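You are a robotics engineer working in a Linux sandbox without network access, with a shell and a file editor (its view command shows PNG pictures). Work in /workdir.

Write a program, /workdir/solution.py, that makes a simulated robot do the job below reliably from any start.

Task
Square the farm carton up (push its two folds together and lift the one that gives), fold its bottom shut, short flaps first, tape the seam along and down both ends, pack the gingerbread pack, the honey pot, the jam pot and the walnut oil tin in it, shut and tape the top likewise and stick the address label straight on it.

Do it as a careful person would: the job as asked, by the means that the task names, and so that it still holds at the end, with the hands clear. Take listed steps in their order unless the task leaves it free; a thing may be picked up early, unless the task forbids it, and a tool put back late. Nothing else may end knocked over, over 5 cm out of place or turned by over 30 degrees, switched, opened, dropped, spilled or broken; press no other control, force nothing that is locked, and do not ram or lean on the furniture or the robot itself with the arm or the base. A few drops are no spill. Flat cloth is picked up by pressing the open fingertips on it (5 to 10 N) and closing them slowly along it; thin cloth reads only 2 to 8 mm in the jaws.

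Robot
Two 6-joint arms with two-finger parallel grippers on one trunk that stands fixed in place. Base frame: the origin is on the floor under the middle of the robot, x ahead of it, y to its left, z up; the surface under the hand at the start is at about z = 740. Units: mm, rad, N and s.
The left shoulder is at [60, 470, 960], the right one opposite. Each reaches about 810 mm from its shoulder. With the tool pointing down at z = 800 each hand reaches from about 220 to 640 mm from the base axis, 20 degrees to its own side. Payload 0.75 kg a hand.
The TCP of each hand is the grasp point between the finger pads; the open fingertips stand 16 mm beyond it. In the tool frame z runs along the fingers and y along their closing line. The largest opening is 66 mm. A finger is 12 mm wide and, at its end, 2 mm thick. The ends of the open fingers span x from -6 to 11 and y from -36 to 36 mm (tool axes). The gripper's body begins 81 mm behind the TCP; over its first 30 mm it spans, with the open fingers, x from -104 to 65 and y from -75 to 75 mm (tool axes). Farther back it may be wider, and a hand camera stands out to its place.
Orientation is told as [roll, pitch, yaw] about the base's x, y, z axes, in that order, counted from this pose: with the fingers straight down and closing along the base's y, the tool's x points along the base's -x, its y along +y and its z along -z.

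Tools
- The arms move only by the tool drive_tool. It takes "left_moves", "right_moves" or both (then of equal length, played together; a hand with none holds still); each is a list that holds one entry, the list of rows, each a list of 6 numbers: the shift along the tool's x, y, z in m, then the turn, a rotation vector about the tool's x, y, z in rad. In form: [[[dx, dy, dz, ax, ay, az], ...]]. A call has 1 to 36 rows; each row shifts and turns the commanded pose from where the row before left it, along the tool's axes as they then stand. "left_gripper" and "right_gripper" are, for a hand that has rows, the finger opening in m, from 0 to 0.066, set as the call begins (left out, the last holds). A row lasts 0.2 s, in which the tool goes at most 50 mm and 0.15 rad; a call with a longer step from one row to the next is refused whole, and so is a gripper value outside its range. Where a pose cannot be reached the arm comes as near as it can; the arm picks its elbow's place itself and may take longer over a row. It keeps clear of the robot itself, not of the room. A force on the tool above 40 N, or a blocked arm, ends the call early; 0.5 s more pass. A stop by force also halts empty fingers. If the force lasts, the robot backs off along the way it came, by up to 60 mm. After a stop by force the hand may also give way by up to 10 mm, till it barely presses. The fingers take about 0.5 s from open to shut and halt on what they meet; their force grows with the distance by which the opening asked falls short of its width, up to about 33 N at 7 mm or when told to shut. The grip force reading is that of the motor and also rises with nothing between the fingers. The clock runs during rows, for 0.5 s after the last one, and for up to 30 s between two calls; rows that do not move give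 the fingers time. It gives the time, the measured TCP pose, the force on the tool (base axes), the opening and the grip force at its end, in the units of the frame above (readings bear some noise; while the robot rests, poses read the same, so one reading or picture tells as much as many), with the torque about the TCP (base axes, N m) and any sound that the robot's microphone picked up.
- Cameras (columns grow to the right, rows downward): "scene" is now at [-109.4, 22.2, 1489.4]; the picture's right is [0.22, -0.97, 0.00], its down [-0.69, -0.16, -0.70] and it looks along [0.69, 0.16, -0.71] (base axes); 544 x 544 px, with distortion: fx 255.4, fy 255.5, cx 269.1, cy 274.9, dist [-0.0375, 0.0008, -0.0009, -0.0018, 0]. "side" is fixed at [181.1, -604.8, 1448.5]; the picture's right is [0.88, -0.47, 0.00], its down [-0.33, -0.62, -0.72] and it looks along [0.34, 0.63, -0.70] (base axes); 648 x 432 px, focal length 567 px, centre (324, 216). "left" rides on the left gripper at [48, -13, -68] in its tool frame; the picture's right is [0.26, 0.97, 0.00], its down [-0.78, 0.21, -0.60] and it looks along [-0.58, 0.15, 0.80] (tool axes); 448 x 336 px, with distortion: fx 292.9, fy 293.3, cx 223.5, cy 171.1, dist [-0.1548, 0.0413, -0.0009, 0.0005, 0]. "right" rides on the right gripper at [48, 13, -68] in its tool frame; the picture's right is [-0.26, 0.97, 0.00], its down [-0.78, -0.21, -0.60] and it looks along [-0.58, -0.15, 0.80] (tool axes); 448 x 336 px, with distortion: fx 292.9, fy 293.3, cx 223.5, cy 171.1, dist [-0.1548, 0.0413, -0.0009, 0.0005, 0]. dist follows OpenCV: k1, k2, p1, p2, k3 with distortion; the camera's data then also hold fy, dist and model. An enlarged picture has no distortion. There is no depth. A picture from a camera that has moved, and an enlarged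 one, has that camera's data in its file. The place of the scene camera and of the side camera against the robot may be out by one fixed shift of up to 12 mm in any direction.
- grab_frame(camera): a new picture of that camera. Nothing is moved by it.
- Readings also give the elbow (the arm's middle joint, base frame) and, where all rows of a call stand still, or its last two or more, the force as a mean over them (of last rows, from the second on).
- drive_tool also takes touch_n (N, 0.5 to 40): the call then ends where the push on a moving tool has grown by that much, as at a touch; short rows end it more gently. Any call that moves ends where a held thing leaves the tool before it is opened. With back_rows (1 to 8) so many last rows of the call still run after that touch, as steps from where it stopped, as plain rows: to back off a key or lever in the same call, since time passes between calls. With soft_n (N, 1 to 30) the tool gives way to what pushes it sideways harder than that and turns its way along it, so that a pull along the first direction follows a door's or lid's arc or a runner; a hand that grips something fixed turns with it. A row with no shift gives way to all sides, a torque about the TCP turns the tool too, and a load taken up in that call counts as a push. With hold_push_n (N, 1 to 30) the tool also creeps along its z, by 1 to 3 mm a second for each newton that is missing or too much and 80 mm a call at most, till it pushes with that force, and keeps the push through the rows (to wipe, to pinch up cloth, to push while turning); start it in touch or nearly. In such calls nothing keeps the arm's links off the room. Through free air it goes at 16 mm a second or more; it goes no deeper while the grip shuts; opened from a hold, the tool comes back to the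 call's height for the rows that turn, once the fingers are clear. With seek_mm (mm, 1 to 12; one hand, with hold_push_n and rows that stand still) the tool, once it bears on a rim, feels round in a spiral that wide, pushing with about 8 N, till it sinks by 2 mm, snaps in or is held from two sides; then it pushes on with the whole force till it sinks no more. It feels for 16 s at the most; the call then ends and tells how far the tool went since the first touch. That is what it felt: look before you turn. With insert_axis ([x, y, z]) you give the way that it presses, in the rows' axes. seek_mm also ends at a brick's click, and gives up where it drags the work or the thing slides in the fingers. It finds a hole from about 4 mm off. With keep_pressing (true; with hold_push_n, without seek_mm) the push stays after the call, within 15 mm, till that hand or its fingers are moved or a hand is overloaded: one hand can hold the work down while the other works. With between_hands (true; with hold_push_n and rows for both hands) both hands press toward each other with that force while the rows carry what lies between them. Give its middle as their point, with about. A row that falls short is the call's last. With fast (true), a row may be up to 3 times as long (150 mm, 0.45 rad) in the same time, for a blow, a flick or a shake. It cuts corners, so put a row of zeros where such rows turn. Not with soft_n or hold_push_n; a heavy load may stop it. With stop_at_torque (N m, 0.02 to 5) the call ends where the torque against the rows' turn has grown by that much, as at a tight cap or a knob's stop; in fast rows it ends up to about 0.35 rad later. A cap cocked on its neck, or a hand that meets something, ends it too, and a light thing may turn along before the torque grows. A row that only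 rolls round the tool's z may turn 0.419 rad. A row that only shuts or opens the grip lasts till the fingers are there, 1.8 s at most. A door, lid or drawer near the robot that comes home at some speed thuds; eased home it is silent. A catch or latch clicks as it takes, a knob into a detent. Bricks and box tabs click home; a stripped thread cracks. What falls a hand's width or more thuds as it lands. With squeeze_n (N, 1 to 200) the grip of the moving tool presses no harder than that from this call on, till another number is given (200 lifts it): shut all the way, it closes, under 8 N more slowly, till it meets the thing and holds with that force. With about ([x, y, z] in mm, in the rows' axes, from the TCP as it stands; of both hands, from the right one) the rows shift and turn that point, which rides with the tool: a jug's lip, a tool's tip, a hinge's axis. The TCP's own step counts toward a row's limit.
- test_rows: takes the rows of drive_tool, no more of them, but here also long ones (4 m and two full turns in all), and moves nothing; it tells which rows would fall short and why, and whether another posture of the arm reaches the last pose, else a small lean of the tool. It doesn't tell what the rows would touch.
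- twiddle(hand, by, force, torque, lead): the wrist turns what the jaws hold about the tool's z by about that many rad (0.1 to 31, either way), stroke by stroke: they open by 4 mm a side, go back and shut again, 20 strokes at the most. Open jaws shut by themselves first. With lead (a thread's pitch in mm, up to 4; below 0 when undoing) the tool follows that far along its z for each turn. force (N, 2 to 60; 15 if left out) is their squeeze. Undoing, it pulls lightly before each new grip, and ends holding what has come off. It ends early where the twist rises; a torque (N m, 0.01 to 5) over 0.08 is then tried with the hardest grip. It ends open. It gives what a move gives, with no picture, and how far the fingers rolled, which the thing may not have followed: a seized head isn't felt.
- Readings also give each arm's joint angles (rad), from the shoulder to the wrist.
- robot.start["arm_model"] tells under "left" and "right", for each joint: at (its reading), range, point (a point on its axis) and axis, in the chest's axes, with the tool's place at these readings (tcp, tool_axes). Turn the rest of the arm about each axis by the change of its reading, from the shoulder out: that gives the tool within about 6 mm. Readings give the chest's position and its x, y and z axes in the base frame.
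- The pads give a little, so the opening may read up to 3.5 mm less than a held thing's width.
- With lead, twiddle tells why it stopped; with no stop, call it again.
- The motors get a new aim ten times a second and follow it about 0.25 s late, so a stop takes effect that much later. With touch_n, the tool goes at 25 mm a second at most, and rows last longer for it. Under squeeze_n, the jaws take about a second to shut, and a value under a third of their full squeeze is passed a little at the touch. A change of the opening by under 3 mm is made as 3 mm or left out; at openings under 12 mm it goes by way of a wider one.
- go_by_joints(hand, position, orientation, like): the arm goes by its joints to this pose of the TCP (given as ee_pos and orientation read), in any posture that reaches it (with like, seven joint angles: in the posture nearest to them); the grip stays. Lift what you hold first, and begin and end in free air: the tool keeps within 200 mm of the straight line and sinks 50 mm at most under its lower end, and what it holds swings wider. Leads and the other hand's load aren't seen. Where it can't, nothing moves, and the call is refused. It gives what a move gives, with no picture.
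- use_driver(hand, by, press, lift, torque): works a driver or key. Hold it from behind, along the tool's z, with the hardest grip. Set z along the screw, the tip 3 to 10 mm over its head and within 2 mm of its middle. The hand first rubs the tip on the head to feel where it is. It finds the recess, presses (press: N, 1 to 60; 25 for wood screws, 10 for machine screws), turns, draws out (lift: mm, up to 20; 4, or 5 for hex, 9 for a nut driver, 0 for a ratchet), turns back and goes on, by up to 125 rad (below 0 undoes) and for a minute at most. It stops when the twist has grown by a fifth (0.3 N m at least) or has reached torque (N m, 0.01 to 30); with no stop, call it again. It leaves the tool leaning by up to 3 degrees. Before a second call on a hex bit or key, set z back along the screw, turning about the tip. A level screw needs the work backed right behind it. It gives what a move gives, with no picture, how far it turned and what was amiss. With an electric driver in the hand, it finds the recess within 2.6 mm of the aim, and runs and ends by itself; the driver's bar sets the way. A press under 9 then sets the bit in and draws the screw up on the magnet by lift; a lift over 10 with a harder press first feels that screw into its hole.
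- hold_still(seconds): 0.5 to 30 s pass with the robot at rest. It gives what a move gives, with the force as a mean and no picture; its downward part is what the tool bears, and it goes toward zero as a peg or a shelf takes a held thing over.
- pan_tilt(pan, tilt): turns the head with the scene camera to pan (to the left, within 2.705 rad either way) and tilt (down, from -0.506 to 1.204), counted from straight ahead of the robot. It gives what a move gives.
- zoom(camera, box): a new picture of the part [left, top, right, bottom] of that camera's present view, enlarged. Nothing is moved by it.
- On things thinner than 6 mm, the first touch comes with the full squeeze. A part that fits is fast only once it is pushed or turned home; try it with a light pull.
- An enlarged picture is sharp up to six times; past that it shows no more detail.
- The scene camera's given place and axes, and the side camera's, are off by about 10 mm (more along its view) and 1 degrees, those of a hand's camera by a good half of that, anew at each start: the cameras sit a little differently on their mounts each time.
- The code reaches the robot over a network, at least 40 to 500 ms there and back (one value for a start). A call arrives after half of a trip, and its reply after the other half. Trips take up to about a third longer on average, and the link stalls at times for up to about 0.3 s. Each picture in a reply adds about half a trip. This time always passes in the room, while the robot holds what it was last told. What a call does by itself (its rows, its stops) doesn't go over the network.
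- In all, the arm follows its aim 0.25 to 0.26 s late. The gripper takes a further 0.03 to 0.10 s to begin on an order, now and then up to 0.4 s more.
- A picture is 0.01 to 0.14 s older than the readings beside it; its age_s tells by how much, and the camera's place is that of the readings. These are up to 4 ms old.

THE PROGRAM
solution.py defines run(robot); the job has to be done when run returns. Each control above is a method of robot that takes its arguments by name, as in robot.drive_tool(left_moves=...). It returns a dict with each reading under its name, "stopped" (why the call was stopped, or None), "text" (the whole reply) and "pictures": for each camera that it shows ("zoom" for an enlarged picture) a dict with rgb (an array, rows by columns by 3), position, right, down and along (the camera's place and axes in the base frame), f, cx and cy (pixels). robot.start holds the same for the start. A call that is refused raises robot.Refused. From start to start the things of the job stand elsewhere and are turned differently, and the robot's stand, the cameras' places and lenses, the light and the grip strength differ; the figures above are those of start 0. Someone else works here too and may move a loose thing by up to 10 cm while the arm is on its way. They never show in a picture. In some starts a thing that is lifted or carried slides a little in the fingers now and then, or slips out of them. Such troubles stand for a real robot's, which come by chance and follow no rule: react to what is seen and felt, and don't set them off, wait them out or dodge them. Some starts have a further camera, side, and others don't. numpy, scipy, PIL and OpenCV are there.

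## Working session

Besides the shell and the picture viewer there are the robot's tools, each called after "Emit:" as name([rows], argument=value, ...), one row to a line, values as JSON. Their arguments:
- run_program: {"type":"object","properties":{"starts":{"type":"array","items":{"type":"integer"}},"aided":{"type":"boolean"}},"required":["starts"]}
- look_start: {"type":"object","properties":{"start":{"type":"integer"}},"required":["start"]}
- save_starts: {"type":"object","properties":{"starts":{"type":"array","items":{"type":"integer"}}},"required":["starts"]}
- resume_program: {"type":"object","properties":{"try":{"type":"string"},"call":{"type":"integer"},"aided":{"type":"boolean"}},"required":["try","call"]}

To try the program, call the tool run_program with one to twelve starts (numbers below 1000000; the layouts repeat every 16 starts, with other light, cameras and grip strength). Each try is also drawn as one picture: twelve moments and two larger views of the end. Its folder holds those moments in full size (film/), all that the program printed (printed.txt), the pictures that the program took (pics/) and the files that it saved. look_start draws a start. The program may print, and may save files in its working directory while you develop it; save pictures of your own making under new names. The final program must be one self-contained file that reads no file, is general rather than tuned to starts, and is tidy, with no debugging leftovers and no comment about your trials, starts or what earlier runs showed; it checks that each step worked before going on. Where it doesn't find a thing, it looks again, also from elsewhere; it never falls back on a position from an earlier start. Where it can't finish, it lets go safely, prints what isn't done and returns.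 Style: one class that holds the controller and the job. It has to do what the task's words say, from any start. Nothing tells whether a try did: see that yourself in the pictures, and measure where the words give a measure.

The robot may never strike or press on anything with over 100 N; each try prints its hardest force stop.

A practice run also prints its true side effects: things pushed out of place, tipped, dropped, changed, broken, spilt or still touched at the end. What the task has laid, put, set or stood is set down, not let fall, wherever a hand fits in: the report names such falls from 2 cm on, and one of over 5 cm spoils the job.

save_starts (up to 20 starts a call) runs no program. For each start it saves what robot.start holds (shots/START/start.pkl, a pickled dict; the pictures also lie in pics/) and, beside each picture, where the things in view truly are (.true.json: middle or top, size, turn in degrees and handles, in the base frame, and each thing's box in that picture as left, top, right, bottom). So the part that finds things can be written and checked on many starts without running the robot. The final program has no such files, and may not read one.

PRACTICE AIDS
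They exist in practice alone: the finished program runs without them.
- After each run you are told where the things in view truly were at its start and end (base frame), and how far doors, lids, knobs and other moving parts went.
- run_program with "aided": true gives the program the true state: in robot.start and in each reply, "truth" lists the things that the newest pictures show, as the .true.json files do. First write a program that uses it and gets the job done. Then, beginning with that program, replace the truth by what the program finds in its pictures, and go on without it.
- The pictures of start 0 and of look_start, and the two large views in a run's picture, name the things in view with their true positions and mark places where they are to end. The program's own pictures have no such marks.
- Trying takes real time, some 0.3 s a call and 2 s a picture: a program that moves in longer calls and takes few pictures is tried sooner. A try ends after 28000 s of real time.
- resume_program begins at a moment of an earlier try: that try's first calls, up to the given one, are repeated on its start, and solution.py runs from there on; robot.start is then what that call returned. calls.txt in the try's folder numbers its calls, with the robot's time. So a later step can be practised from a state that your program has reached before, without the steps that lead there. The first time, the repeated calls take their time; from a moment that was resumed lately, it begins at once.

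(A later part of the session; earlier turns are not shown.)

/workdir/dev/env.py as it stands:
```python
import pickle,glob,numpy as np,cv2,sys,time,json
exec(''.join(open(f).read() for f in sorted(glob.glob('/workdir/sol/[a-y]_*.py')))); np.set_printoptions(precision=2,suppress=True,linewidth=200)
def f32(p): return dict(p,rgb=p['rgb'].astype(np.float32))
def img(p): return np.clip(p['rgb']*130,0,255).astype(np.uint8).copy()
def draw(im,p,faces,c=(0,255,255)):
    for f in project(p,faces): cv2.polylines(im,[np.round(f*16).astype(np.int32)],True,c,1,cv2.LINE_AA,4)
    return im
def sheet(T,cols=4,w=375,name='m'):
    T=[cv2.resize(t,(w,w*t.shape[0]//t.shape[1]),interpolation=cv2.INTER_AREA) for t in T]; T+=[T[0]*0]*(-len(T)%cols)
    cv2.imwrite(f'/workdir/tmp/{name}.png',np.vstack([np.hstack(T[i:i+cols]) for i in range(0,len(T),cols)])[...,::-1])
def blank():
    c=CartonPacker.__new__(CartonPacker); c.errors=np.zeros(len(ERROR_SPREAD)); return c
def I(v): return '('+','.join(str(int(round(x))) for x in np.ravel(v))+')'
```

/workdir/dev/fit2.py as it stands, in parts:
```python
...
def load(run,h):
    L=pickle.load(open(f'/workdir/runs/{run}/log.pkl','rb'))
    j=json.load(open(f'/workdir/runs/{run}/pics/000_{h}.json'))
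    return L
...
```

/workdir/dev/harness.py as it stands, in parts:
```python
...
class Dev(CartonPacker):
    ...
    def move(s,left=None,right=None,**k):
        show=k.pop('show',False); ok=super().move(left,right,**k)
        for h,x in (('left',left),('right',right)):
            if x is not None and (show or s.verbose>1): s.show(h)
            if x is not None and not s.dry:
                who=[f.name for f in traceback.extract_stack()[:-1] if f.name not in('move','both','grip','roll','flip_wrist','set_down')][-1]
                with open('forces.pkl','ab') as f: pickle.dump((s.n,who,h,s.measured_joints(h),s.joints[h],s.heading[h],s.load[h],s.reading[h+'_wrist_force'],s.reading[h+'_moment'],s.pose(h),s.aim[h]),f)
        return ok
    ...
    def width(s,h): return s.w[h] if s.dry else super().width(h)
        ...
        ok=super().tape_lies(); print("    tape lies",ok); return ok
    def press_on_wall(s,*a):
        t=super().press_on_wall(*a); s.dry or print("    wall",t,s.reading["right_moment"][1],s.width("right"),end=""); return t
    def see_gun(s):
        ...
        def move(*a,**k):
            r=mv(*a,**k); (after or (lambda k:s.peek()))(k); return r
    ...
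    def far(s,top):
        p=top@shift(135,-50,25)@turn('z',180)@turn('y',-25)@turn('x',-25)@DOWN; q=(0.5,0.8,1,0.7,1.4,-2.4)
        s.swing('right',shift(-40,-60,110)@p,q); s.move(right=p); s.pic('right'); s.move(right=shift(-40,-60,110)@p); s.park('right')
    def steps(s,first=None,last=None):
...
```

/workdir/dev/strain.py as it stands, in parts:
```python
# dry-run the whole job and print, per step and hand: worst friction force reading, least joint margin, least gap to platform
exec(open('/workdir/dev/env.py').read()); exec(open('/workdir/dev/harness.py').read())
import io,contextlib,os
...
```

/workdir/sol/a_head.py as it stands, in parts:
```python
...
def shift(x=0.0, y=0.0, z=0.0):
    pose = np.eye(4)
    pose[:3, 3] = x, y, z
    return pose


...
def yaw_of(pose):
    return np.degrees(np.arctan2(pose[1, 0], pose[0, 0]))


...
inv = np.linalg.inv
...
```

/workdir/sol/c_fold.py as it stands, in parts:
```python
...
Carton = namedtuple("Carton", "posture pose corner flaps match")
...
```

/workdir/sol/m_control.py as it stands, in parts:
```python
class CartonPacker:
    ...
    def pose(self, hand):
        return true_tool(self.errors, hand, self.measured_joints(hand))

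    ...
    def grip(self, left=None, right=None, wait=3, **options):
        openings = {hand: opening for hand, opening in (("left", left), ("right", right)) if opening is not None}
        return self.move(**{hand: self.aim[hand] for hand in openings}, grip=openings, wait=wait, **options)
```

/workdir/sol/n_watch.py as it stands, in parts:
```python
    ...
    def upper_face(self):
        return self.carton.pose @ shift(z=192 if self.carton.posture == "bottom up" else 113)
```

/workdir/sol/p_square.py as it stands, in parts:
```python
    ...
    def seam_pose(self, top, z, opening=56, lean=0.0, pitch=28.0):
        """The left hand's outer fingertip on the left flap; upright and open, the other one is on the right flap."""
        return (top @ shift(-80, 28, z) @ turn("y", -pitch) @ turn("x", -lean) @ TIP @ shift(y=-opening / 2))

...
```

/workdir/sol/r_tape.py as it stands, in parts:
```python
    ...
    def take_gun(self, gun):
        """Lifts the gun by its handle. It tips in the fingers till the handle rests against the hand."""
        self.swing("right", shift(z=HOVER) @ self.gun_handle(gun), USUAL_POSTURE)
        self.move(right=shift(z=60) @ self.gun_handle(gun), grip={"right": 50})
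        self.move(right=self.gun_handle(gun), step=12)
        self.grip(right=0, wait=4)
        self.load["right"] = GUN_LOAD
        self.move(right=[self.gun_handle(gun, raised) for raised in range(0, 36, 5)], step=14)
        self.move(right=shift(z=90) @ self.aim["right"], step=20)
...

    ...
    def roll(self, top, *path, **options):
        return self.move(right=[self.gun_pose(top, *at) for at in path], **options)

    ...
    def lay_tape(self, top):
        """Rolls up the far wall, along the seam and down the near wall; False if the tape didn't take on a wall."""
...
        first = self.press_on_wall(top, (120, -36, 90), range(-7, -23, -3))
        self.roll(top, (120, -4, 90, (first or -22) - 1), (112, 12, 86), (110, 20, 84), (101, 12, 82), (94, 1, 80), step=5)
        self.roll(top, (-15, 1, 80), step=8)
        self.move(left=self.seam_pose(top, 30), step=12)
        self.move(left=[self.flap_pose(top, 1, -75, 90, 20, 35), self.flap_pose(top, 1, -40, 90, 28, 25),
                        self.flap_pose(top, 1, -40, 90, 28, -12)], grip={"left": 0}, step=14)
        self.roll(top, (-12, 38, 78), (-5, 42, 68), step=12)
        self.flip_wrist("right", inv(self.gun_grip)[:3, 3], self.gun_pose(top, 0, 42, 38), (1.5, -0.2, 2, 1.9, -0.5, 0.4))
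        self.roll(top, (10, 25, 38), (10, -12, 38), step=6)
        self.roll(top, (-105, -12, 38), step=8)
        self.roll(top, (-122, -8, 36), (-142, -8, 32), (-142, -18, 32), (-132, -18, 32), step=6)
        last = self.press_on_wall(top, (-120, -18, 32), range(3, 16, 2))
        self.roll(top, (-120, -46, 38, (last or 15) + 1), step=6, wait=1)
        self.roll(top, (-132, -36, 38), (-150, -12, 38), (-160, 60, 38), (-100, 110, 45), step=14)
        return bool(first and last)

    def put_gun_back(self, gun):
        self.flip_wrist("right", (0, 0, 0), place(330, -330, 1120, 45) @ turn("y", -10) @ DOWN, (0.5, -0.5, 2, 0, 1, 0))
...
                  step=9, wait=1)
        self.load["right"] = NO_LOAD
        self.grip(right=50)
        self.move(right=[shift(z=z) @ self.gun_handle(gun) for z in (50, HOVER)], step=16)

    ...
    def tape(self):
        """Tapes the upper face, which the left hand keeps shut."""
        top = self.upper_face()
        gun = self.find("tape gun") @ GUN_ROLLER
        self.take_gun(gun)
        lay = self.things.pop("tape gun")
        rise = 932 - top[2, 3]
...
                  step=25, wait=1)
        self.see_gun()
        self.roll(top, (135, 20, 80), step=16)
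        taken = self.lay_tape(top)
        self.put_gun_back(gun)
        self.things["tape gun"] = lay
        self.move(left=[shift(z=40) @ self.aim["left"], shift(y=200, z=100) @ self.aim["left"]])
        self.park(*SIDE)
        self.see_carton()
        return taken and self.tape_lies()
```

View /workdir/tmp/m.png

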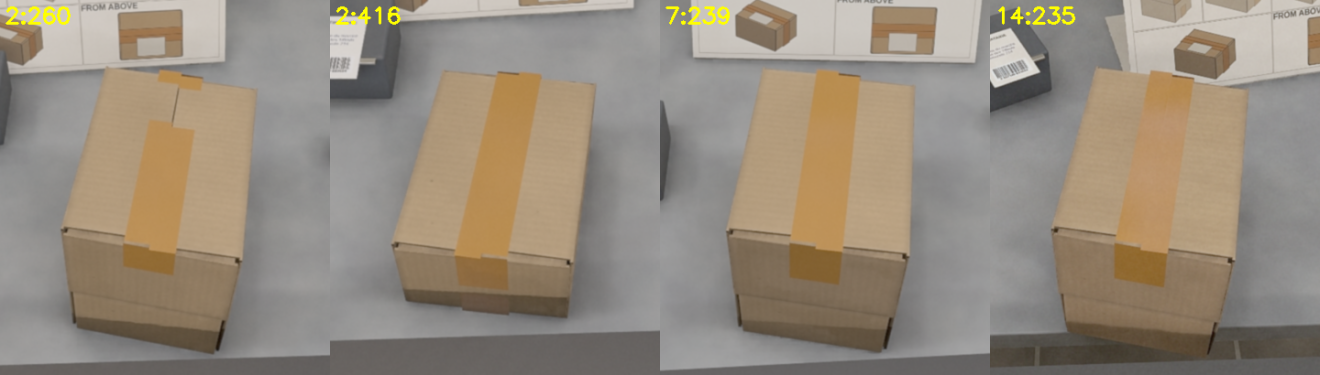

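```bash
cd /workdir; cat > tmp/g.py <<'E'
# g.py RUN func.. : per call, roller in the frame of the top face (nominal gun grip), with force, moment
exec(open('/workdir/dev/env.py').read())
r=sys.argv[1]; snaps=sorted(glob.glob(f'/workdir/runs/{r}/snap_*.pkl')); lo,hi=int(sys.argv[2]),int(sys.argv[3])
for f in snaps:
    n=int(f.split('snap_')[1][:3]); tag,p,seen,off,extra,*_=pickle.load(open(f,'rb'))
    if tag=='carton' and n<lo: c=Carton(*extra[1]); top=c.pose@shift(z=192 if c.posture=='bottom up' else 113)
    if tag=='gun' and n<=lo: g=extra[1]
    if tag=='carton' and n>hi: d=inv(c.pose)@Carton(*extra[1]).pose; print('box moved',I([*d[:2,3],yaw_of(d)])); break
f=open(f'/workdir/runs/{r}/forces.pkl','rb')
while True:
    try: n,who,h,qm,q,hd,load,F,M,p,a=pickle.load(f)
    except EOFError: break
    if lo<=n<=hi and h=='right': print(n,I((inv(top)@a@inv(g))[:3,3]),I((inv(top)@p@inv(g))[:3,3]),'F',I(F),'M',M)
E
python3 tmp/g.py 107_start2 232 249; python3 tmp/g.py 107_start7 381 387;python3 tmp/g.py 107_start14 212 224
```

```text
box moved (4,1,0)
232 (135,0,-36) (134,-2,-35) F (-7,-3,-4) M [0.05, -0.08, -0.14]
233 (97,0,-31) (110,-4,-30) F (-7,-5,-7) M [-0.14, -0.72, -0.18]
234 (88,0,-27) (105,-5,-27) F (-7,-5,-6) M [-0.16, -1.1, -0.25]
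235 (94,0,1) (105,-2,7) F (14,5,2) M [-0.23, -0.27, 0.2]
236 (-15,0,1) (-13,2,14) F (8,5,4) M [-0.13, 0.11, 0.18]
239 (-5,0,42) (-8,0,40) F (7,9,0) M [-0.13, 0.38, 0.08]
240 (0,0,42) (-2,-1,39) F (0,-8,-7) M [0.2, 0.24, 0.22]
241 (10,0,-12) (17,3,3) F (1,0,5) M [-0.12, -0.42, 0.27]
242 (-105,0,-12) (-98,3,1) F (4,-9,-1) M [-0.07, -0.35, 0.29]
243 (-132,0,-18) (-133,1,-18) F (-5,10,-6) M [0.09, 0.23, -0.31]
244 (-113,0,-10) (-114,1,-11) F (-4,11,-6) M [0.1, 0.47, -0.08]
245 (-109,0,-5) (-112,2,-7) F (-2,0,-1) M [0.14, 0.83, 0.11]
246 (-105,0,0) (-112,3,-4) F (-1,2,0) M [0.18, 0.88, 0.24]
247 (-102,0,6) (-111,2,-1) F (-2,-1,-2) M [0.25, 1.06, 0.22]
248 (-98,0,12) (-108,4,6) F (-3,1,-1) M [0.24, 1.13, 0.23]
249 (-93,0,-16) (-100,3,-21) F (-7,10,-6) M [0.31, 0.56, -0.39]
box moved (3,-1,0)
381 (-132,0,-18) (-133,2,-18) F (-4,11,-8) M [0.07, 0.27, -0.21]
382 (-113,0,-10) (-119,1,-12) F (-4,7,-7) M [0.13, 0.79, 0.19]
383 (-109,0,-5) (-117,2,-8) F (-3,1,-1) M [0.08, 0.98, 0.17]
384 (-105,0,1) (-115,2,-4) F (-2,-2,-1) M [0.09, 1.05, 0.16]
385 (-102,0,6) (-113,4,1) F (-2,-2,-1) M [0.05, 1.1, 0.12]
386 (-98,0,12) (-111,3,6) F (-1,-6,-2) M [0.02, 1.12, 0.12]
387 (-93,0,-16) (-105,4,-18) F (-9,12,-8) M [0.28, 0.83, -0.17]
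box moved (2,0,0)
212 (135,0,-36) (135,-2,-37) F (-12,-5,-4) M [-0.13, 0.01, -0.26]
213 (98,0,-31) (115,-5,-34) F (13,5,-6) M [-0.13, -0.9, -0.39]
214 (94,0,1) (103,1,16) F (13,5,3) M [-0.12, -0.3, 0.29]
215 (-15,0,1) (-13,3,16) F (8,7,3) M [0.12, -0.07, 0.28]
218 (-5,0,42) (-7,-1,40) F (7,9,-5) M [0.12, 0.22, 0.19]
219 (0,0,42) (2,-2,40) F (4,12,-4) M [-0.21, 0.38, -0.03]
220 (10,0,-12) (19,4,9) F (1,2,9) M [-0.4, -0.57, 0.1]
221 (-105,0,-12) (-97,4,5) F (2,-8,2) M [-0.43, -0.58, 0.24]
222 (-132,0,-18) (-133,0,-19) F (-3,11,-9) M [0.24, 0.29, -0.21]
223 (-114,0,-11) (-123,2,-13) F (-8,11,-8) M [0.45, 0.73, -0.22]
224 (-111,0,-37) (-122,1,-42) F (-5,2,3) M [-0.13, 0.94, 0.06]
```

```bash
cd /workdir; python3 - <<'E'
p='sol/r_tape.py'; s=open(p).read()
a=s.index('    def press_on_wall'); b=s.index('        self.move(left=self.seam_pose(top, 30)')
s=s[:a]+'''    def start_tape(self, top):
        """Presses the roller on the far wall, harder till the tape is heard to take, and rolls up over the edge."""
        self.roll(top, (135, -36, 88), step=12)
        self.heard.clear()
        for twist in range(-7, -23, -3):
            self.roll(top, (120, -36, 90, twist), step=6, wait=1)
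            taken = any("rip" in sound for sound in self.heard)
            if taken:
                break
        self.roll(top, (120, 8, 90, twist - 1), (76, 17, 82), (66, 1, 80), (86, 1, 80), step=6)
        return taken

    def lay_tape(self, top):
        """Rolls along the seam and down the near wall. The aim lies inside the carton."""
        self.roll(top, (-15, 1, 80), step=8)
'''+s[b:]
a=s.index('        self.roll(top, (-122, -8, 36)'); b=s.index('    def put_gun_back')
s=s[:a]+'''        self.roll(top, (-122, -8, 36), (-140, -8, 32), (-140, -20, 32), (-104, -20, 32, 3), (-102, -48, 38, 3),
                  step=6, wait=1)
        self.roll(top, (-132, -36, 38), (-150, -12, 38), (-160, 60, 38), (-100, 110, 45), step=14)

'''+s[b:]
s=s.replace("        taken = self.lay_tape(top)\n","        taken = self.start_tape(top)\n        self.lay_tape(top)\n")
s=s.replace('''        self.grip(right=0, wait=4)
''','''        self.grip(right=0, wait=6, squeeze_n=10)
''').replace('''range(0, 36, 5)], step=14)
''','''range(0, 41, 5)], step=12, wait=2)
        self.grip(right=0, squeeze_n=200)
''').replace('shift(z=90) @ self.aim["right"], step=20','shift(z=80) @ self.aim["right"], step=20')
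open(p,'w').write(s)
p='dev/harness.py'; s=open(p).read()
s=s.replace("def press_on_wall(s,*a):\n        t=super().press_on_wall(*a); s.dry or print(\"    wall\",t,s.reading[\"right_moment\"][1],s.width(\"right\"),end=\"\"); return t","def start_tape(s,*a):\n        t=super().start_tape(*a); s.dry or print(\"    wall\",t,end=\"\"); return t")
open(p,'w').write(s)
E
python3 dev/strain.py 11 | grep "FAIL\|_tape"; dev/b 11 <<'E'
def run(robot):
    n=11 if robot.__class__.__name__=='Fake' else int(__import__('os').getcwd().split('start')[-1])
    d=Dev(robot,f'107_start{n}','shut'); d.verbose=0; top=d.upper_face(); d.steps('shut','taped'); d.far(top)
E
```

```text
shut     start_tape         r F 58 j3=0.82 m0.61(j6) gap 317 |
shut     lay_tape           r F 29 j3=1.45 m0.44(j6) gap 148 | l F 33 j3=1.23 m0.66(j2) gap 125 |
topshut  start_tape         r F 66 j3=0.75 m0.48(j2) gap 263 |
topshut  lay_tape           r F 31 j3=1.42 m0.39(j6) gap  69 | l F 25 j3=1.68 m0.75(j2) gap  59 |
dry ok
```

```bash
cd /workdir; wc -l sol/*.py dev/harness.py; cat sol/r_tape.py
```

```text
  197 sol/a_head.py
  106 sol/b_see.py
  120 sol/c_find.py
   71 sol/c_fold.py
   51 sol/d_room.py
  147 sol/m_control.py
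   84 sol/n_calibrate.py
   40 sol/n_watch.py
  216 sol/o_clear.py
  239 sol/p_square.py
   98 sol/r_tape.py
  103 sol/s_pack.py
   68 sol/t_label.py
   28 sol/y_job.py
  134 dev/harness.py
 1702 total

    # ---------------------------------------------------------------- the tape gun

    def gun_handle(self, gun, raised=0.0):
        """The hand at the front end of the handle; the gun is raised by this angle about its nose."""
        handle = apply(gun @ shift(*GUN_NOSE) @ turn("y", raised), np.subtract(GUN_GRASP, GUN_NOSE))
        return place(*handle, yaw_of(gun)) @ turn("y", -GUN_TILT) @ DOWN

    def take_gun(self, gun):
        """Lifts the gun by its handle. It tips in the fingers till the handle rests against the hand."""
        self.swing("right", shift(z=HOVER) @ self.gun_handle(gun), USUAL_POSTURE)
        self.move(right=shift(z=60) @ self.gun_handle(gun), grip={"right": 50})
        self.move(right=self.gun_handle(gun), step=12)
        self.grip(right=0, wait=6, squeeze_n=10)
        self.load["right"] = GUN_LOAD
        self.move(right=[self.gun_handle(gun, raised) for raised in range(0, 41, 5)], step=12, wait=2)
        self.grip(right=0, squeeze_n=200)
        self.move(right=shift(z=80) @ self.aim["right"], step=20)
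        self.gun_grip = shift(-10) @ shift(*GUN_GRASP) @ turn("y", -38) @ DOWN

    def gun_pose(self, top, x, z, steep, twist=0.0, y=0.0):
        """The tool pose with the roller at (x, z) over the seam and the gun raised by `steep`.

        The gun gives in the fingers, so it is pressed on a wall by a twist of the hand about the grip.
        """
        grip = shift(*self.gun_grip[:3, 3])
        return (top @ shift(x, y, z) @ turn("y", steep) @ turn("x", 90)
                @ grip @ turn("z", twist) @ inv(grip) @ self.gun_grip)

    def roll(self, top, *path, **options):
        return self.move(right=[self.gun_pose(top, *at) for at in path], **options)

    def start_tape(self, top):
        """Presses the roller on the far wall, harder till the tape is heard to take, and rolls up over the edge."""
        self.roll(top, (135, -36, 88), step=12)
        self.heard.clear()
        for twist in range(-7, -23, -3):
            self.roll(top, (120, -36, 90, twist), step=6, wait=1)
            taken = any("rip" in sound for sound in self.heard)
            if taken:
                break
        self.roll(top, (120, 8, 90, twist - 1), (76, 17, 82), (66, 1, 80), (86, 1, 80), step=6)
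        return taken

    def lay_tape(self, top):
        """Rolls along the seam and down the near wall. The aim lies inside the carton."""
        self.roll(top, (-15, 1, 80), step=8)
        self.move(left=self.seam_pose(top, 30), step=12)
        self.move(left=[self.flap_pose(top, 1, -75, 90, 20, 35), self.flap_pose(top, 1, -40, 90, 28, 25),
                        self.flap_pose(top, 1, -40, 90, 28, -12)], grip={"left": 0}, step=14)
        self.roll(top, (-12, 38, 78), (-5, 42, 68), step=12)
        self.flip_wrist("right", inv(self.gun_grip)[:3, 3], self.gun_pose(top, 0, 42, 38), (1.5, -0.2, 2, 1.9, -0.5, 0.4))
        self.roll(top, (10, 25, 38), (10, -12, 38), step=6)
        self.roll(top, (-105, -12, 38), step=8)
        self.roll(top, (-122, -8, 36), (-140, -8, 32), (-140, -20, 32), (-104, -20, 32, 3), (-102, -48, 38, 3),
                  step=6, wait=1)
        self.roll(top, (-132, -36, 38), (-150, -12, 38), (-160, 60, 38), (-100, 110, 45), step=14)

    def put_gun_back(self, gun):
        self.flip_wrist("right", (0, 0, 0), place(330, -330, 1120, 45) @ turn("y", -10) @ DOWN, (0.5, -0.5, 2, 0, 1, 0))
        self.move(right=shift(z=90) @ self.gun_handle(gun, 31))
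        self.move(right=shift(z=20) @ self.gun_handle(gun, 31), step=18)
        self.move(right=[self.gun_handle(gun, raised) for raised in range(31, 0, -5)] + [self.gun_handle(gun)],
                  step=9, wait=1)
        self.load["right"] = NO_LOAD
        self.grip(right=50)
        self.move(right=[shift(z=z) @ self.gun_handle(gun) for z in (50, HOVER)], step=16)

    def tape_lies(self):
        """Whether tape is seen all along the seam and down the near wall; it is more strongly coloured than card."""
        top = self.upper_face()
        picture = self.look(top[:3, 3], 170)

        def strength(x0, x1, z0, z1, y):
            return np.median(sample(tint(picture)[..., 1], project(picture, apply(top, lattice(x0, x1, y - 12, y + 12, z0, z1, 4)))))

        stretches = [(x, x + 32, 0, 0) for x in range(-96, 96, 32)] + [(-LONG - 2, -LONG - 2, -30, -12)]
        return all(strength(*stretch, 0) > 0.12 + min(strength(*stretch, y) for y in (-52, 52)) for stretch in stretches)

    def tape(self):
        """Tapes the upper face, which the left hand keeps shut."""
        top = self.upper_face()
        gun = self.find("tape gun") @ GUN_ROLLER
        self.take_gun(gun)
        lay = self.things.pop("tape gun")
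        rise = 932 - top[2, 3]
        self.roll(top, (160, 40 + 0.6 * rise, 45, 0, -260), (150, 25 + 0.3 * rise, 70, 0, -140), (135, 25, 80, 0, -70),
                  step=25, wait=1)
        self.see_gun()
        self.roll(top, (135, 20, 80), step=16)
        taken = self.start_tape(top)
        self.lay_tape(top)
        self.put_gun_back(gun)
        self.things["tape gun"] = lay
        self.move(left=[shift(z=40) @ self.aim["left"], shift(y=200, z=100) @ self.aim["left"]])
        self.park(*SIDE)
        self.see_carton()
        return taken and self.tape_lies()
```

```bash
cd /workdir; cat dev/harness.py; cat dev/b; tail -30 solution.py; cat sol/y_job.py
```

```text
# ===== dev harness =====
import pickle, sys, traceback
np.set_printoptions(precision=2,suppress=True,linewidth=200)
def I(v): return '('+','.join(str(int(round(x))) for x in np.ravel(v))+')'
def P(p): return I([*p[:2,3],yaw_of(p)])
class Dev(CartonPacker):
    use_truth=True; verbose=1
    def __init__(s,robot,src=None,mark=None):
        s.dry=robot.__class__.__name__=='Fake'
        if src:
            s.marks=pickle.load(open(f'/workdir/runs/{src}/marks.pkl','rb')); n,state=s.marks[mark]
            s.marks={k:v for k,v in s.marks.items() if v[0]<=n}; dry=s.dry
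            s.__dict__.update(pickle.loads(state)); s.robot=robot; s.dry=dry; s.carton=s.carton and Carton(*s.carton); pickle.dump(s.marks,open('marks.pkl','wb'))
        else:
            s.n=0; s.seen={}; s.truth={}; s.marks={}; s.off=np.zeros(2)
            super().__init__(robot); s.note(robot.start)
        s.snaps=0; s.w={'left':66,'right':66}
        if s.dry and not src: s.things=pickle.load(open('/workdir/dev/lay.pkl','rb'))[robot.number%16]; s.things['flat carton']=place(400,-100)
    def note(s,r):
        t=r.get('truth')
        if t:
            t=t['things'] if isinstance(t,dict) and 'things' in t else t
            if isinstance(t,dict): t=[x for v in t.values() for x in (v['things'] if isinstance(v,dict) else v)]
            s.seen={x['name']:x for x in t}; s.truth.update(s.seen)
    def call(s,control,**k):
        n=len(s.heard); r=super().call(control,**k); s.n+=1; s.note(r)
        who='/'.join(f.name for f in traceback.extract_stack()[:-1] if f.name not in('move','both','grip','roll','swing','call','<lambda>','<module>') and 'solution' in f.filename)[-40:]
        if r.get('stopped'): print(f'  #{s.n} {who} STOPPED',r['stopped'][8:90])
        for key in r:
            if control=='drive_tool' and not key.startswith(('left','right','stops so','chest','head','time','stopped','text','pictures','truth','dry','heard')): print(f'  #{s.n}',key[:40],str(r[key])[:110])
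        if len(s.heard)>n: s.sounds=getattr(s,'sounds',[])+[f'{s.n}:'+','.join(h[7:] for h in s.heard[n:]).replace('rip','r').replace(', ','')]
        return r
    def move(s,left=None,right=None,**k):
        show=k.pop('show',False); ok=super().move(left,right,**k)
        for h,x in (('left',left),('right',right)):
            if x is not None and (show or s.verbose>1): s.show(h)
            if x is not None and not s.dry:
                who=[f.name for f in traceback.extract_stack()[:-1] if f.name not in('move','both','grip','roll','flip_wrist','set_down')][-1]
                with open('forces.pkl','ab') as f: pickle.dump((s.n,who,h,s.measured_joints(h),s.joints[h],s.heading[h],s.load[h],s.reading[h+'_wrist_force'],s.reading[h+'_moment'],s.pose(h),s.aim[h]),f)
        return ok
    def show(s,h):
        p,a=s.pose(h),s.aim[h]
        print(f"#{s.n} {h[0]} p{I(p[:3,3])} e{I(p[:3,3]-a[:3,3])} r{I(np.degrees(rotation_vector(p@inv(a))))} F{I(s.reading[h+'_wrist_force'])} w{s.width(h)}")
    def mark(s,name):
        st={k:v for k,v in s.__dict__.items() if k not in('robot','marks') and not callable(v)}; st['reading']={k:v for k,v in s.reading.items() if k!='pictures'}
        st['carton']=st.get('carton') and tuple(st['carton']); st['sounds']=[]; s.marks[name]=(s.n,pickle.dumps(st)); pickle.dump(s.marks,open('marks.pkl','wb'))
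        print(f"== {name} {s.n}",*(s.sounds if hasattr(s,'sounds') else ()),end='\n' if name in ('label','taped') else ' '); s.sounds=[]
    # dry-run stand-ins
    def measured_joints(s,h): return s.joints[h] if s.dry and h in s.joints else super().measured_joints(h)
    def width(s,h): return s.w[h] if s.dry else super().width(h)
    def pick(s,name,choose):
        def chosen(pose):
            h=choose(pose); s.w[GOODS[name][0]]=GOODS[name][1][int(abs(h[1,1])>0.7)]; return h
        return super().pick(name,chosen)
    def pry_open(s,front,height):
        if s.dry:
            with suppress(AttributeError): super().pry_open(front,height)
            return True
        n=s.n; ok=super().pry_open(front,height); print('  pry',n,s.n,P(front),height,ok,I(s.force('right'))); return ok
    def look(s,c,r):
        if s.dry: return {'pose':shift(-109,0,1490)@turn('z',-90)@turn('x',-141),'f':340.,'cx':272.,'cy':272.,'rgb':np.ones((544,544,3),np.float32)}
        return super().look(c,r)
    def look_closely(s,name,pose): return (s.things[name],1) if s.dry else super().look_closely(name,pose)
    def drag(s,way):
        super().drag(way)
        if s.dry: s.things['flat carton']=way[-1]
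    def begin(s):
        if s.dry: return s.park(*SIDE)
        s.aim_head(); s.calibrate(); s.survey(); s.pic()
        k=[k for k in GOODS if k in s.truth]
        if k: s.off=np.median([s.things[n][:2,3]-s.truth[n]['centre'][:2] for n in k],0)
        s.mark('cal')
    def pic(s,cam='scene'): return s.call('grab_frame',camera=cam)['pictures'][cam]
    def state(s):
        return ' '.join(f"{''.join(w[0] for w in k.split()[2:4])}={t['now']:.0f}" for k,t in sorted(s.seen.items()) if 'now' in t)
    def peek(s,tag=''):
        s.pic(); t=s.seen.get('farm carton'); print('   ',tag,s.state(),t and (I(t['centre']),t['yaw'],t['tilt']))
    def zoomat(s,P,mag=4,cam='scene'):
        pic=s.pic(cam); H,W=pic['rgb'].shape[:2]; d=np.array(P)-pic['position']; z=d@pic['along']
        w,h=W/mag/2,H/mag/2; u=np.clip(pic['cx']+pic['f']*(d@pic['right'])/z,w,W-w); v=np.clip(pic['cy']+pic['f']*(d@pic['down'])/z,h,H-h)
        return s.call('zoom',camera=cam,box=[int(u-w),int(v-h),int(u+w),int(v+h)])['pictures']['zoom']
    def centre(s,k): return np.array(s.seen[k]['centre'],float)+(*s.off,0)
    def evidence(s,p,*colours):
        e=super().evidence(p,*colours); s.last=(dict(p,rgb=p['rgb'].astype(np.float16),tint=None),e.astype(np.float16)); return e
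    def snap(s,tag,extra):
        p,e=s.last; s.last=None; del p['tint']
        pickle.dump((tag,p,s.seen,s.off,extra,{h:(s.pose(h),s.width(h)) for h in SIDE},s.things,e),open(f'snap_{s.n:03d}_{tag}.pkl','wb'))
    def see_carton(s,**k):
        want=s.carton._replace(**k)
        if s.dry: s.carton=want; return want.pose
        try: return super().see_carton(**k)
        finally:
            c=s.carton; s.snap('carton',(tuple(want),tuple(c))); t=s.seen.get('farm carton')
            e=t and I(min((apply(c.pose,(0,y,0))[:2]-s.centre('farm carton')[:2] for y in ((0,) if c.posture=='on its side' else (-82,82))),key=np.linalg.norm))
            if s.verbose or c.match<0.98 or e and max(map(abs,eval(e)))>6: print('  ',s.n,c.posture[-6:],P(c.pose),round(c.corner),I(c.flaps),'%.3f'%c.match,e or '',s.state() if s.verbose>1 else '')
    def tape_lies(s):
        if s.dry: return True
        ok=super().tape_lies(); print("    tape lies",ok); return ok
    def start_tape(s,*a):
        t=super().start_tape(*a); s.dry or print("    wall",t,end=""); return t
    def see_gun(s):
        if s.dry: return
        g=s.gun_grip
        try: super().see_gun()
        finally:
            s.snap('gun',(g,s.gun_grip)); G=s.pose('right')@inv(s.gun_grip); t=s.seen.get('red tape gun')
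            print('    gun',I(s.gun_grip[:3,3]),I(np.degrees(rotation_vector(s.gun_grip@inv(g)))),t and I(apply(G,(-141,50,0))-s.centre('red tape gun')))
    def trace(s,fn,*a,after=None,**k):
        mv=s.move; v=s.verbose; s.verbose=2
        def move(*a,**k):
            r=mv(*a,**k); (after or (lambda k:s.peek()))(k); return r
        s.move=move
        try: return fn(*a,**k)
        finally: del s.move; s.verbose=v
    def goods(s,box=None):
        s.pic(); box=np.eye(4) if box is None else box
        print('    ',*[f"{k[:3]}{I(apply(inv(box),s.centre(k)))}y{t['yaw']:.0f}t{t['tilt']}" for k,t in s.seen.items() if k in GOODS])
    def far(s,top):
        p=top@shift(135,-50,25)@turn('z',180)@turn('y',-25)@turn('x',-25)@DOWN; q=(0.5,0.8,1,0.7,1.4,-2.4)
        s.swing('right',shift(-40,-60,110)@p,q); s.move(right=p); s.pic('right'); s.move(right=shift(-40,-60,110)@p); s.park('right')
    def steps(s,first=None,last=None):
        S=dict(cal=s.begin,squared=s.square_up,standing=s.stand_bottom_up,shut=s.shut_bottom,taped=s.tape,over=s.turn_over,packed=s.pack_all,topshut=s.close_top,taped2=s.tape,label=s.stick_label)
        K=list(S)
        for k in K[K.index(first)+1 if first else 0:K.index(last)+1 if last else None]:
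            try: S[k]()
            except Failed as e:
                if s.dry: raise
                print('FAILED',k,*getattr(s,'sounds',()),str(e)[:100],[f.name for f in traceback.extract_tb(e.__traceback__)][1:]); [s.show(h) for h in SIDE]; s.peek(); s.look((350,-20,850),260)
                if 'side' in s.robot.start.get('pictures',{}): s.pic('side')
                return
            if k!='cal': s.mark(k)
        s.peek(); s.look((350,-20,850),230)
#!/bin/bash
# build solution.py = sol parts + harness + experiment from stdin (or -r: the last one), then dry-run
if [ "$2" != "-r" ]; then cat > /workdir/tmp/exp.py; fi
cat /workdir/sol/[a-y]_*.py /workdir/dev/harness.py /workdir/tmp/exp.py > /workdir/solution.py; python3 /workdir/dev/dry2.py $1
            s.snap('gun',(g,s.gun_grip)); G=s.pose('right')@inv(s.gun_grip); t=s.seen.get('red tape gun')
            print('    gun',I(s.gun_grip[:3,3]),I(np.degrees(rotation_vector(s.gun_grip@inv(g)))),t and I(apply(G,(-141,50,0))-s.centre('red tape gun')))
    def trace(s,fn,*a,after=None,**k):
        mv=s.move; v=s.verbose; s.verbose=2
        def move(*a,**k):
            r=mv(*a,**k); (after or (lambda k:s.peek()))(k); return r
        s.move=move
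        try: return fn(*a,**k)
        finally: del s.move; s.verbose=v
    def goods(s,box=None):
        s.pic(); box=np.eye(4) if box is None else box
        print('    ',*[f"{k[:3]}{I(apply(inv(box),s.centre(k)))}y{t['yaw']:.0f}t{t['tilt']}" for k,t in s.seen.items() if k in GOODS])
    def far(s,top):
        p=top@shift(135,-50,25)@turn('z',180)@turn('y',-25)@turn('x',-25)@DOWN; q=(0.5,0.8,1,0.7,1.4,-2.4)
        s.swing('right',shift(-40,-60,110)@p,q); s.move(right=p); s.pic('right'); s.move(right=shift(-40,-60,110)@p); s.park('right')
    def steps(s,first=None,last=None):
        S=dict(cal=s.begin,squared=s.square_up,standing=s.stand_bottom_up,shut=s.shut_bottom,taped=s.tape,over=s.turn_over,packed=s.pack_all,topshut=s.close_top,taped2=s.tape,label=s.stick_label)
        K=list(S)
        for k in K[K.index(first)+1 if first else 0:K.index(last)+1 if last else None]:
            try: S[k]()
            except Failed as e:
                if s.dry: raise
                print('FAILED',k,*getattr(s,'sounds',()),str(e)[:100],[f.name for f in traceback.extract_tb(e.__traceback__)][1:]); [s.show(h) for h in SIDE]; s.peek(); s.look((350,-20,850),260)
                if 'side' in s.robot.start.get('pictures',{}): s.pic('side')
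                return
            if k!='cal': s.mark(k)
        s.peek(); s.look((350,-20,850),230)
def run(robot):
    n=11 if robot.__class__.__name__=='Fake' else int(__import__('os').getcwd().split('start')[-1])
    d=Dev(robot,f'107_start{n}','shut'); d.verbose=0; top=d.upper_face(); d.steps('shut','taped'); d.far(top)

    # ---------------------------------------------------------------- the job

    def turn_over(self):
        self.tip_over(self.carton.pose, place(410, -30))
        self.park(*SIDE)
        self.turn_upright(self.see_carton(posture="on its end", pose=place(410, -30), flaps=OPEN), BOX_SPOT)
        self.park(*SIDE)
        self.see_carton(posture="upright", pose=BOX_SPOT)

    def pack_all(self):
        self.splay_long_flaps(self.carton.pose)
        for name in GOODS:
            self.park(*SIDE)
            self.pack(name, self.see_carton(flaps=SPLAYED))
        self.park(*SIDE)
        self.see_carton()

    def close_top(self):
        self.shut_top(self.upper_face())
        self.see_carton(flaps=SHUT)

    def stick_label(self):
        askew, tilt, aside = self.plan_label(self.find("label"))
        if aside:
            self.push_aside(aside)
        self.take_label(self.peeling(self.find("label"), askew, tilt))
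        self.lay_label(self.upper_face() @ shift(0, 36, 1.5), askew)
```

Emit:
resume_program(try="107_start11", call=298, aided=true)

```text
start 11: the program ran to its end; ended at 605 s after 41 calls; force stops 0; side effects: none; picture: runs/108_start11/film.png
truly, at the start (base frame, mm): farm carton middle [311.0, 41.0, 742.0], turned -99.0 degrees; gingerbread pack middle [387.0, 260.0, 761.0], turned 153.0 degrees; farm carton inside top [262.0, 49.0, 823.0], turned -99.0 degrees; honey pot middle [315.0, -330.0, 769.0], turned -44.0 degrees; jam pot middle [462.0, -335.0, 769.0], turned -163.0 degrees; walnut oil tin middle [571.0, 112.0, 774.0], turned 166.0 degrees; address label middle [525.0, 265.0, 815.0], turned -120.0 degrees; farm carton back wall middle [287.0, -117.0, 751.0], turned to 178.0 degrees (shut 90.0, open 0.0); farm carton back top flap middle [382.0, -131.0, 751.0], turned to 0.0 degrees (shut 90.0, open 0.0); farm carton back bottom flap middle [191.0, -102.0, 751.0], turned to 0.0 degrees (shut 90.0, open 0.0); farm carton front top flap middle [406.0, 27.0, 742.0], turned to 0.0 degrees (shut 90.0, open 0.0); farm carton left wall middle [315.0, 71.0, 748.0], turned to 2.0 degrees (shut 90.0, open 0.0); farm carton left top flap middle [407.0, 57.0, 748.0], turned to 0.0 degrees (shut 90.0, open 0.0); farm carton front bottom flap middle [216.0, 56.0, 742.0], turned to 0.0 degrees (shut 90.0, open 0.0); farm carton left bottom flap middle [224.0, 85.0, 748.0], turned to 0.0 degrees (shut 90.0, open 0.0); leaflet middle [651.0, -180.0, 873.0], turned -87.0 degrees
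truly, at the end (base frame, mm): farm carton middle [336.0, -145.0, 876.0], turned -12.0 degrees; gingerbread pack middle [329.0, 328.0, 761.0], turned -180.0 degrees; farm carton inside top [353.0, -65.0, 926.0], turned -12.0 degrees; honey pot middle [530.0, -456.0, 769.0], turned -44.0 degrees; jam pot middle [462.0, -335.0, 769.0], turned -163.0 degrees; walnut oil tin middle [455.0, 382.0, 774.0], turned -134.0 degrees; address label middle [525.0, 265.0, 815.0], turned -120.0 degrees; red tape gun middle [359.0, -479.0, 769.0], turned -12.0 degrees; farm carton front bottom flap middle [344.0, -105.0, 932.0], turned to 90.2 degrees (shut 90.0, open 0.0)
truly, parts that move: farm carton back wall turns from 90 (shut) to 0 (open) degrees: 178 at the start, 48.5 to 178 on the way, 92 at the end; farm carton back top flap turns from 90 (shut) to 0 (open) degrees: 0 at the start, -0.9 to 15.4 on the way, 1.5 at the end; farm carton back bottom flap turns from 90 (shut) to 0 (open) degrees: 0 at the start, -10.7 to 90.3 on the way, 90.3 at the end; farm carton front top flap turns from 90 (shut) to 0 (open) degrees: 0 at the start, -1.5 to 9.5 on the way, 1.2 at the end; farm carton left wall turns from 90 (shut) to 0 (open) degrees: 2 at the start, 2 to 131.5 on the way, 88 at the end; farm carton left top flap turns from 90 (shut) to 0 (open) degrees: 0 at the start, 0 to 0 on the way, 0 at the end; farm carton front bottom flap turns from 90 (shut) to 0 (open) degrees: 0 at the start, -9.6 to 90.3 on the way, 90.2 at the end; farm carton left bottom flap turns from 90 (shut) to 0 (open) degrees: 0 at the start, -0.2 to 115 on the way, 90 at the end
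    gun (-186,33,-9) (0,4,-1) (2,-2,-1)
    wall True    tape lies True
== taped 332 311:r 312:rr 313:rr 318:r 319:rr 320:rr 321:snap
     fb=90 rb=90 ('(336,-145,876)', -12.0, 90)
```

```bash
cd /workdir; cat tmp/s.py; sed -n 298,345p runs/108_start11/calls.txt | cut -c1-100 | awk '{print $1,$2,$3,$4}' | tr '\n' ';' | cut -c1-1500; python3 tmp/s.py 108_start11 -3 -2 -1
```

```text
import sys,glob,cv2,numpy as np
# contact sheet: s.py RUN n n n ... (call numbers or negative indices)
fs=sorted(glob.glob(f'/workdir/runs/{sys.argv[1]}*/pics/*.png')); T=[]
for a in sys.argv[2:]:
    f=fs[int(a)] if a.startswith('-') else [x for x in fs if a in x.split('/')[-1]][0]
    im=cv2.imread(f); im=cv2.resize(im,(400*im.shape[1]//im.shape[0],400),interpolation=cv2.INTER_AREA); cv2.putText(im,f.split('/')[-1][:-4],(5,20),0,0.6,(0,255,255),2); T.append(im)
cv2.imwrite('/workdir/tmp/m.png',np.hstack(T))
298 506.4 s zoom;299 506.6 s zoom;300 508.3 s go_by_joints;301 509.5 s drive_tool;302 511.1 s drive_tool;303 515.0 s drive_tool;304 519.4 s drive_tool;305 520.8 s drive_tool;306 522.2 s drive_tool;307 528.2 s drive_tool;308 528.3 s zoom;309 530.0 s drive_tool;310 531.8 s drive_tool;311 533.4 s drive_tool;312 539.6 s drive_tool;313 542.7 s drive_tool;314 544.1 s drive_tool;315 547.7 s drive_tool;316 549.7 s drive_tool;317 554.3 s drive_tool;318 557.1 s drive_tool;319 560.7 s drive_tool;320 565.7 s drive_tool;321 570.3 s drive_tool;322 577.5 s drive_tool;323 580.3 s drive_tool;324 581.7 s drive_tool;325 585.6 s drive_tool;326 587.0 s drive_tool;327 589.8 s drive_tool;328 592.2 s drive_tool;329 593.7 s go_by_joints;330 595.5 s go_by_joints;331 595.6 s zoom;332 595.9 s zoom;333 596.0 s grab_frame;334 596.1 s zoom;335 598.7 s go_by_joints;336 600.3 s drive_tool;337 600.4 s grab_frame;338 602.2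 s drive_tool;339 604.7 s go_by_joints;
```

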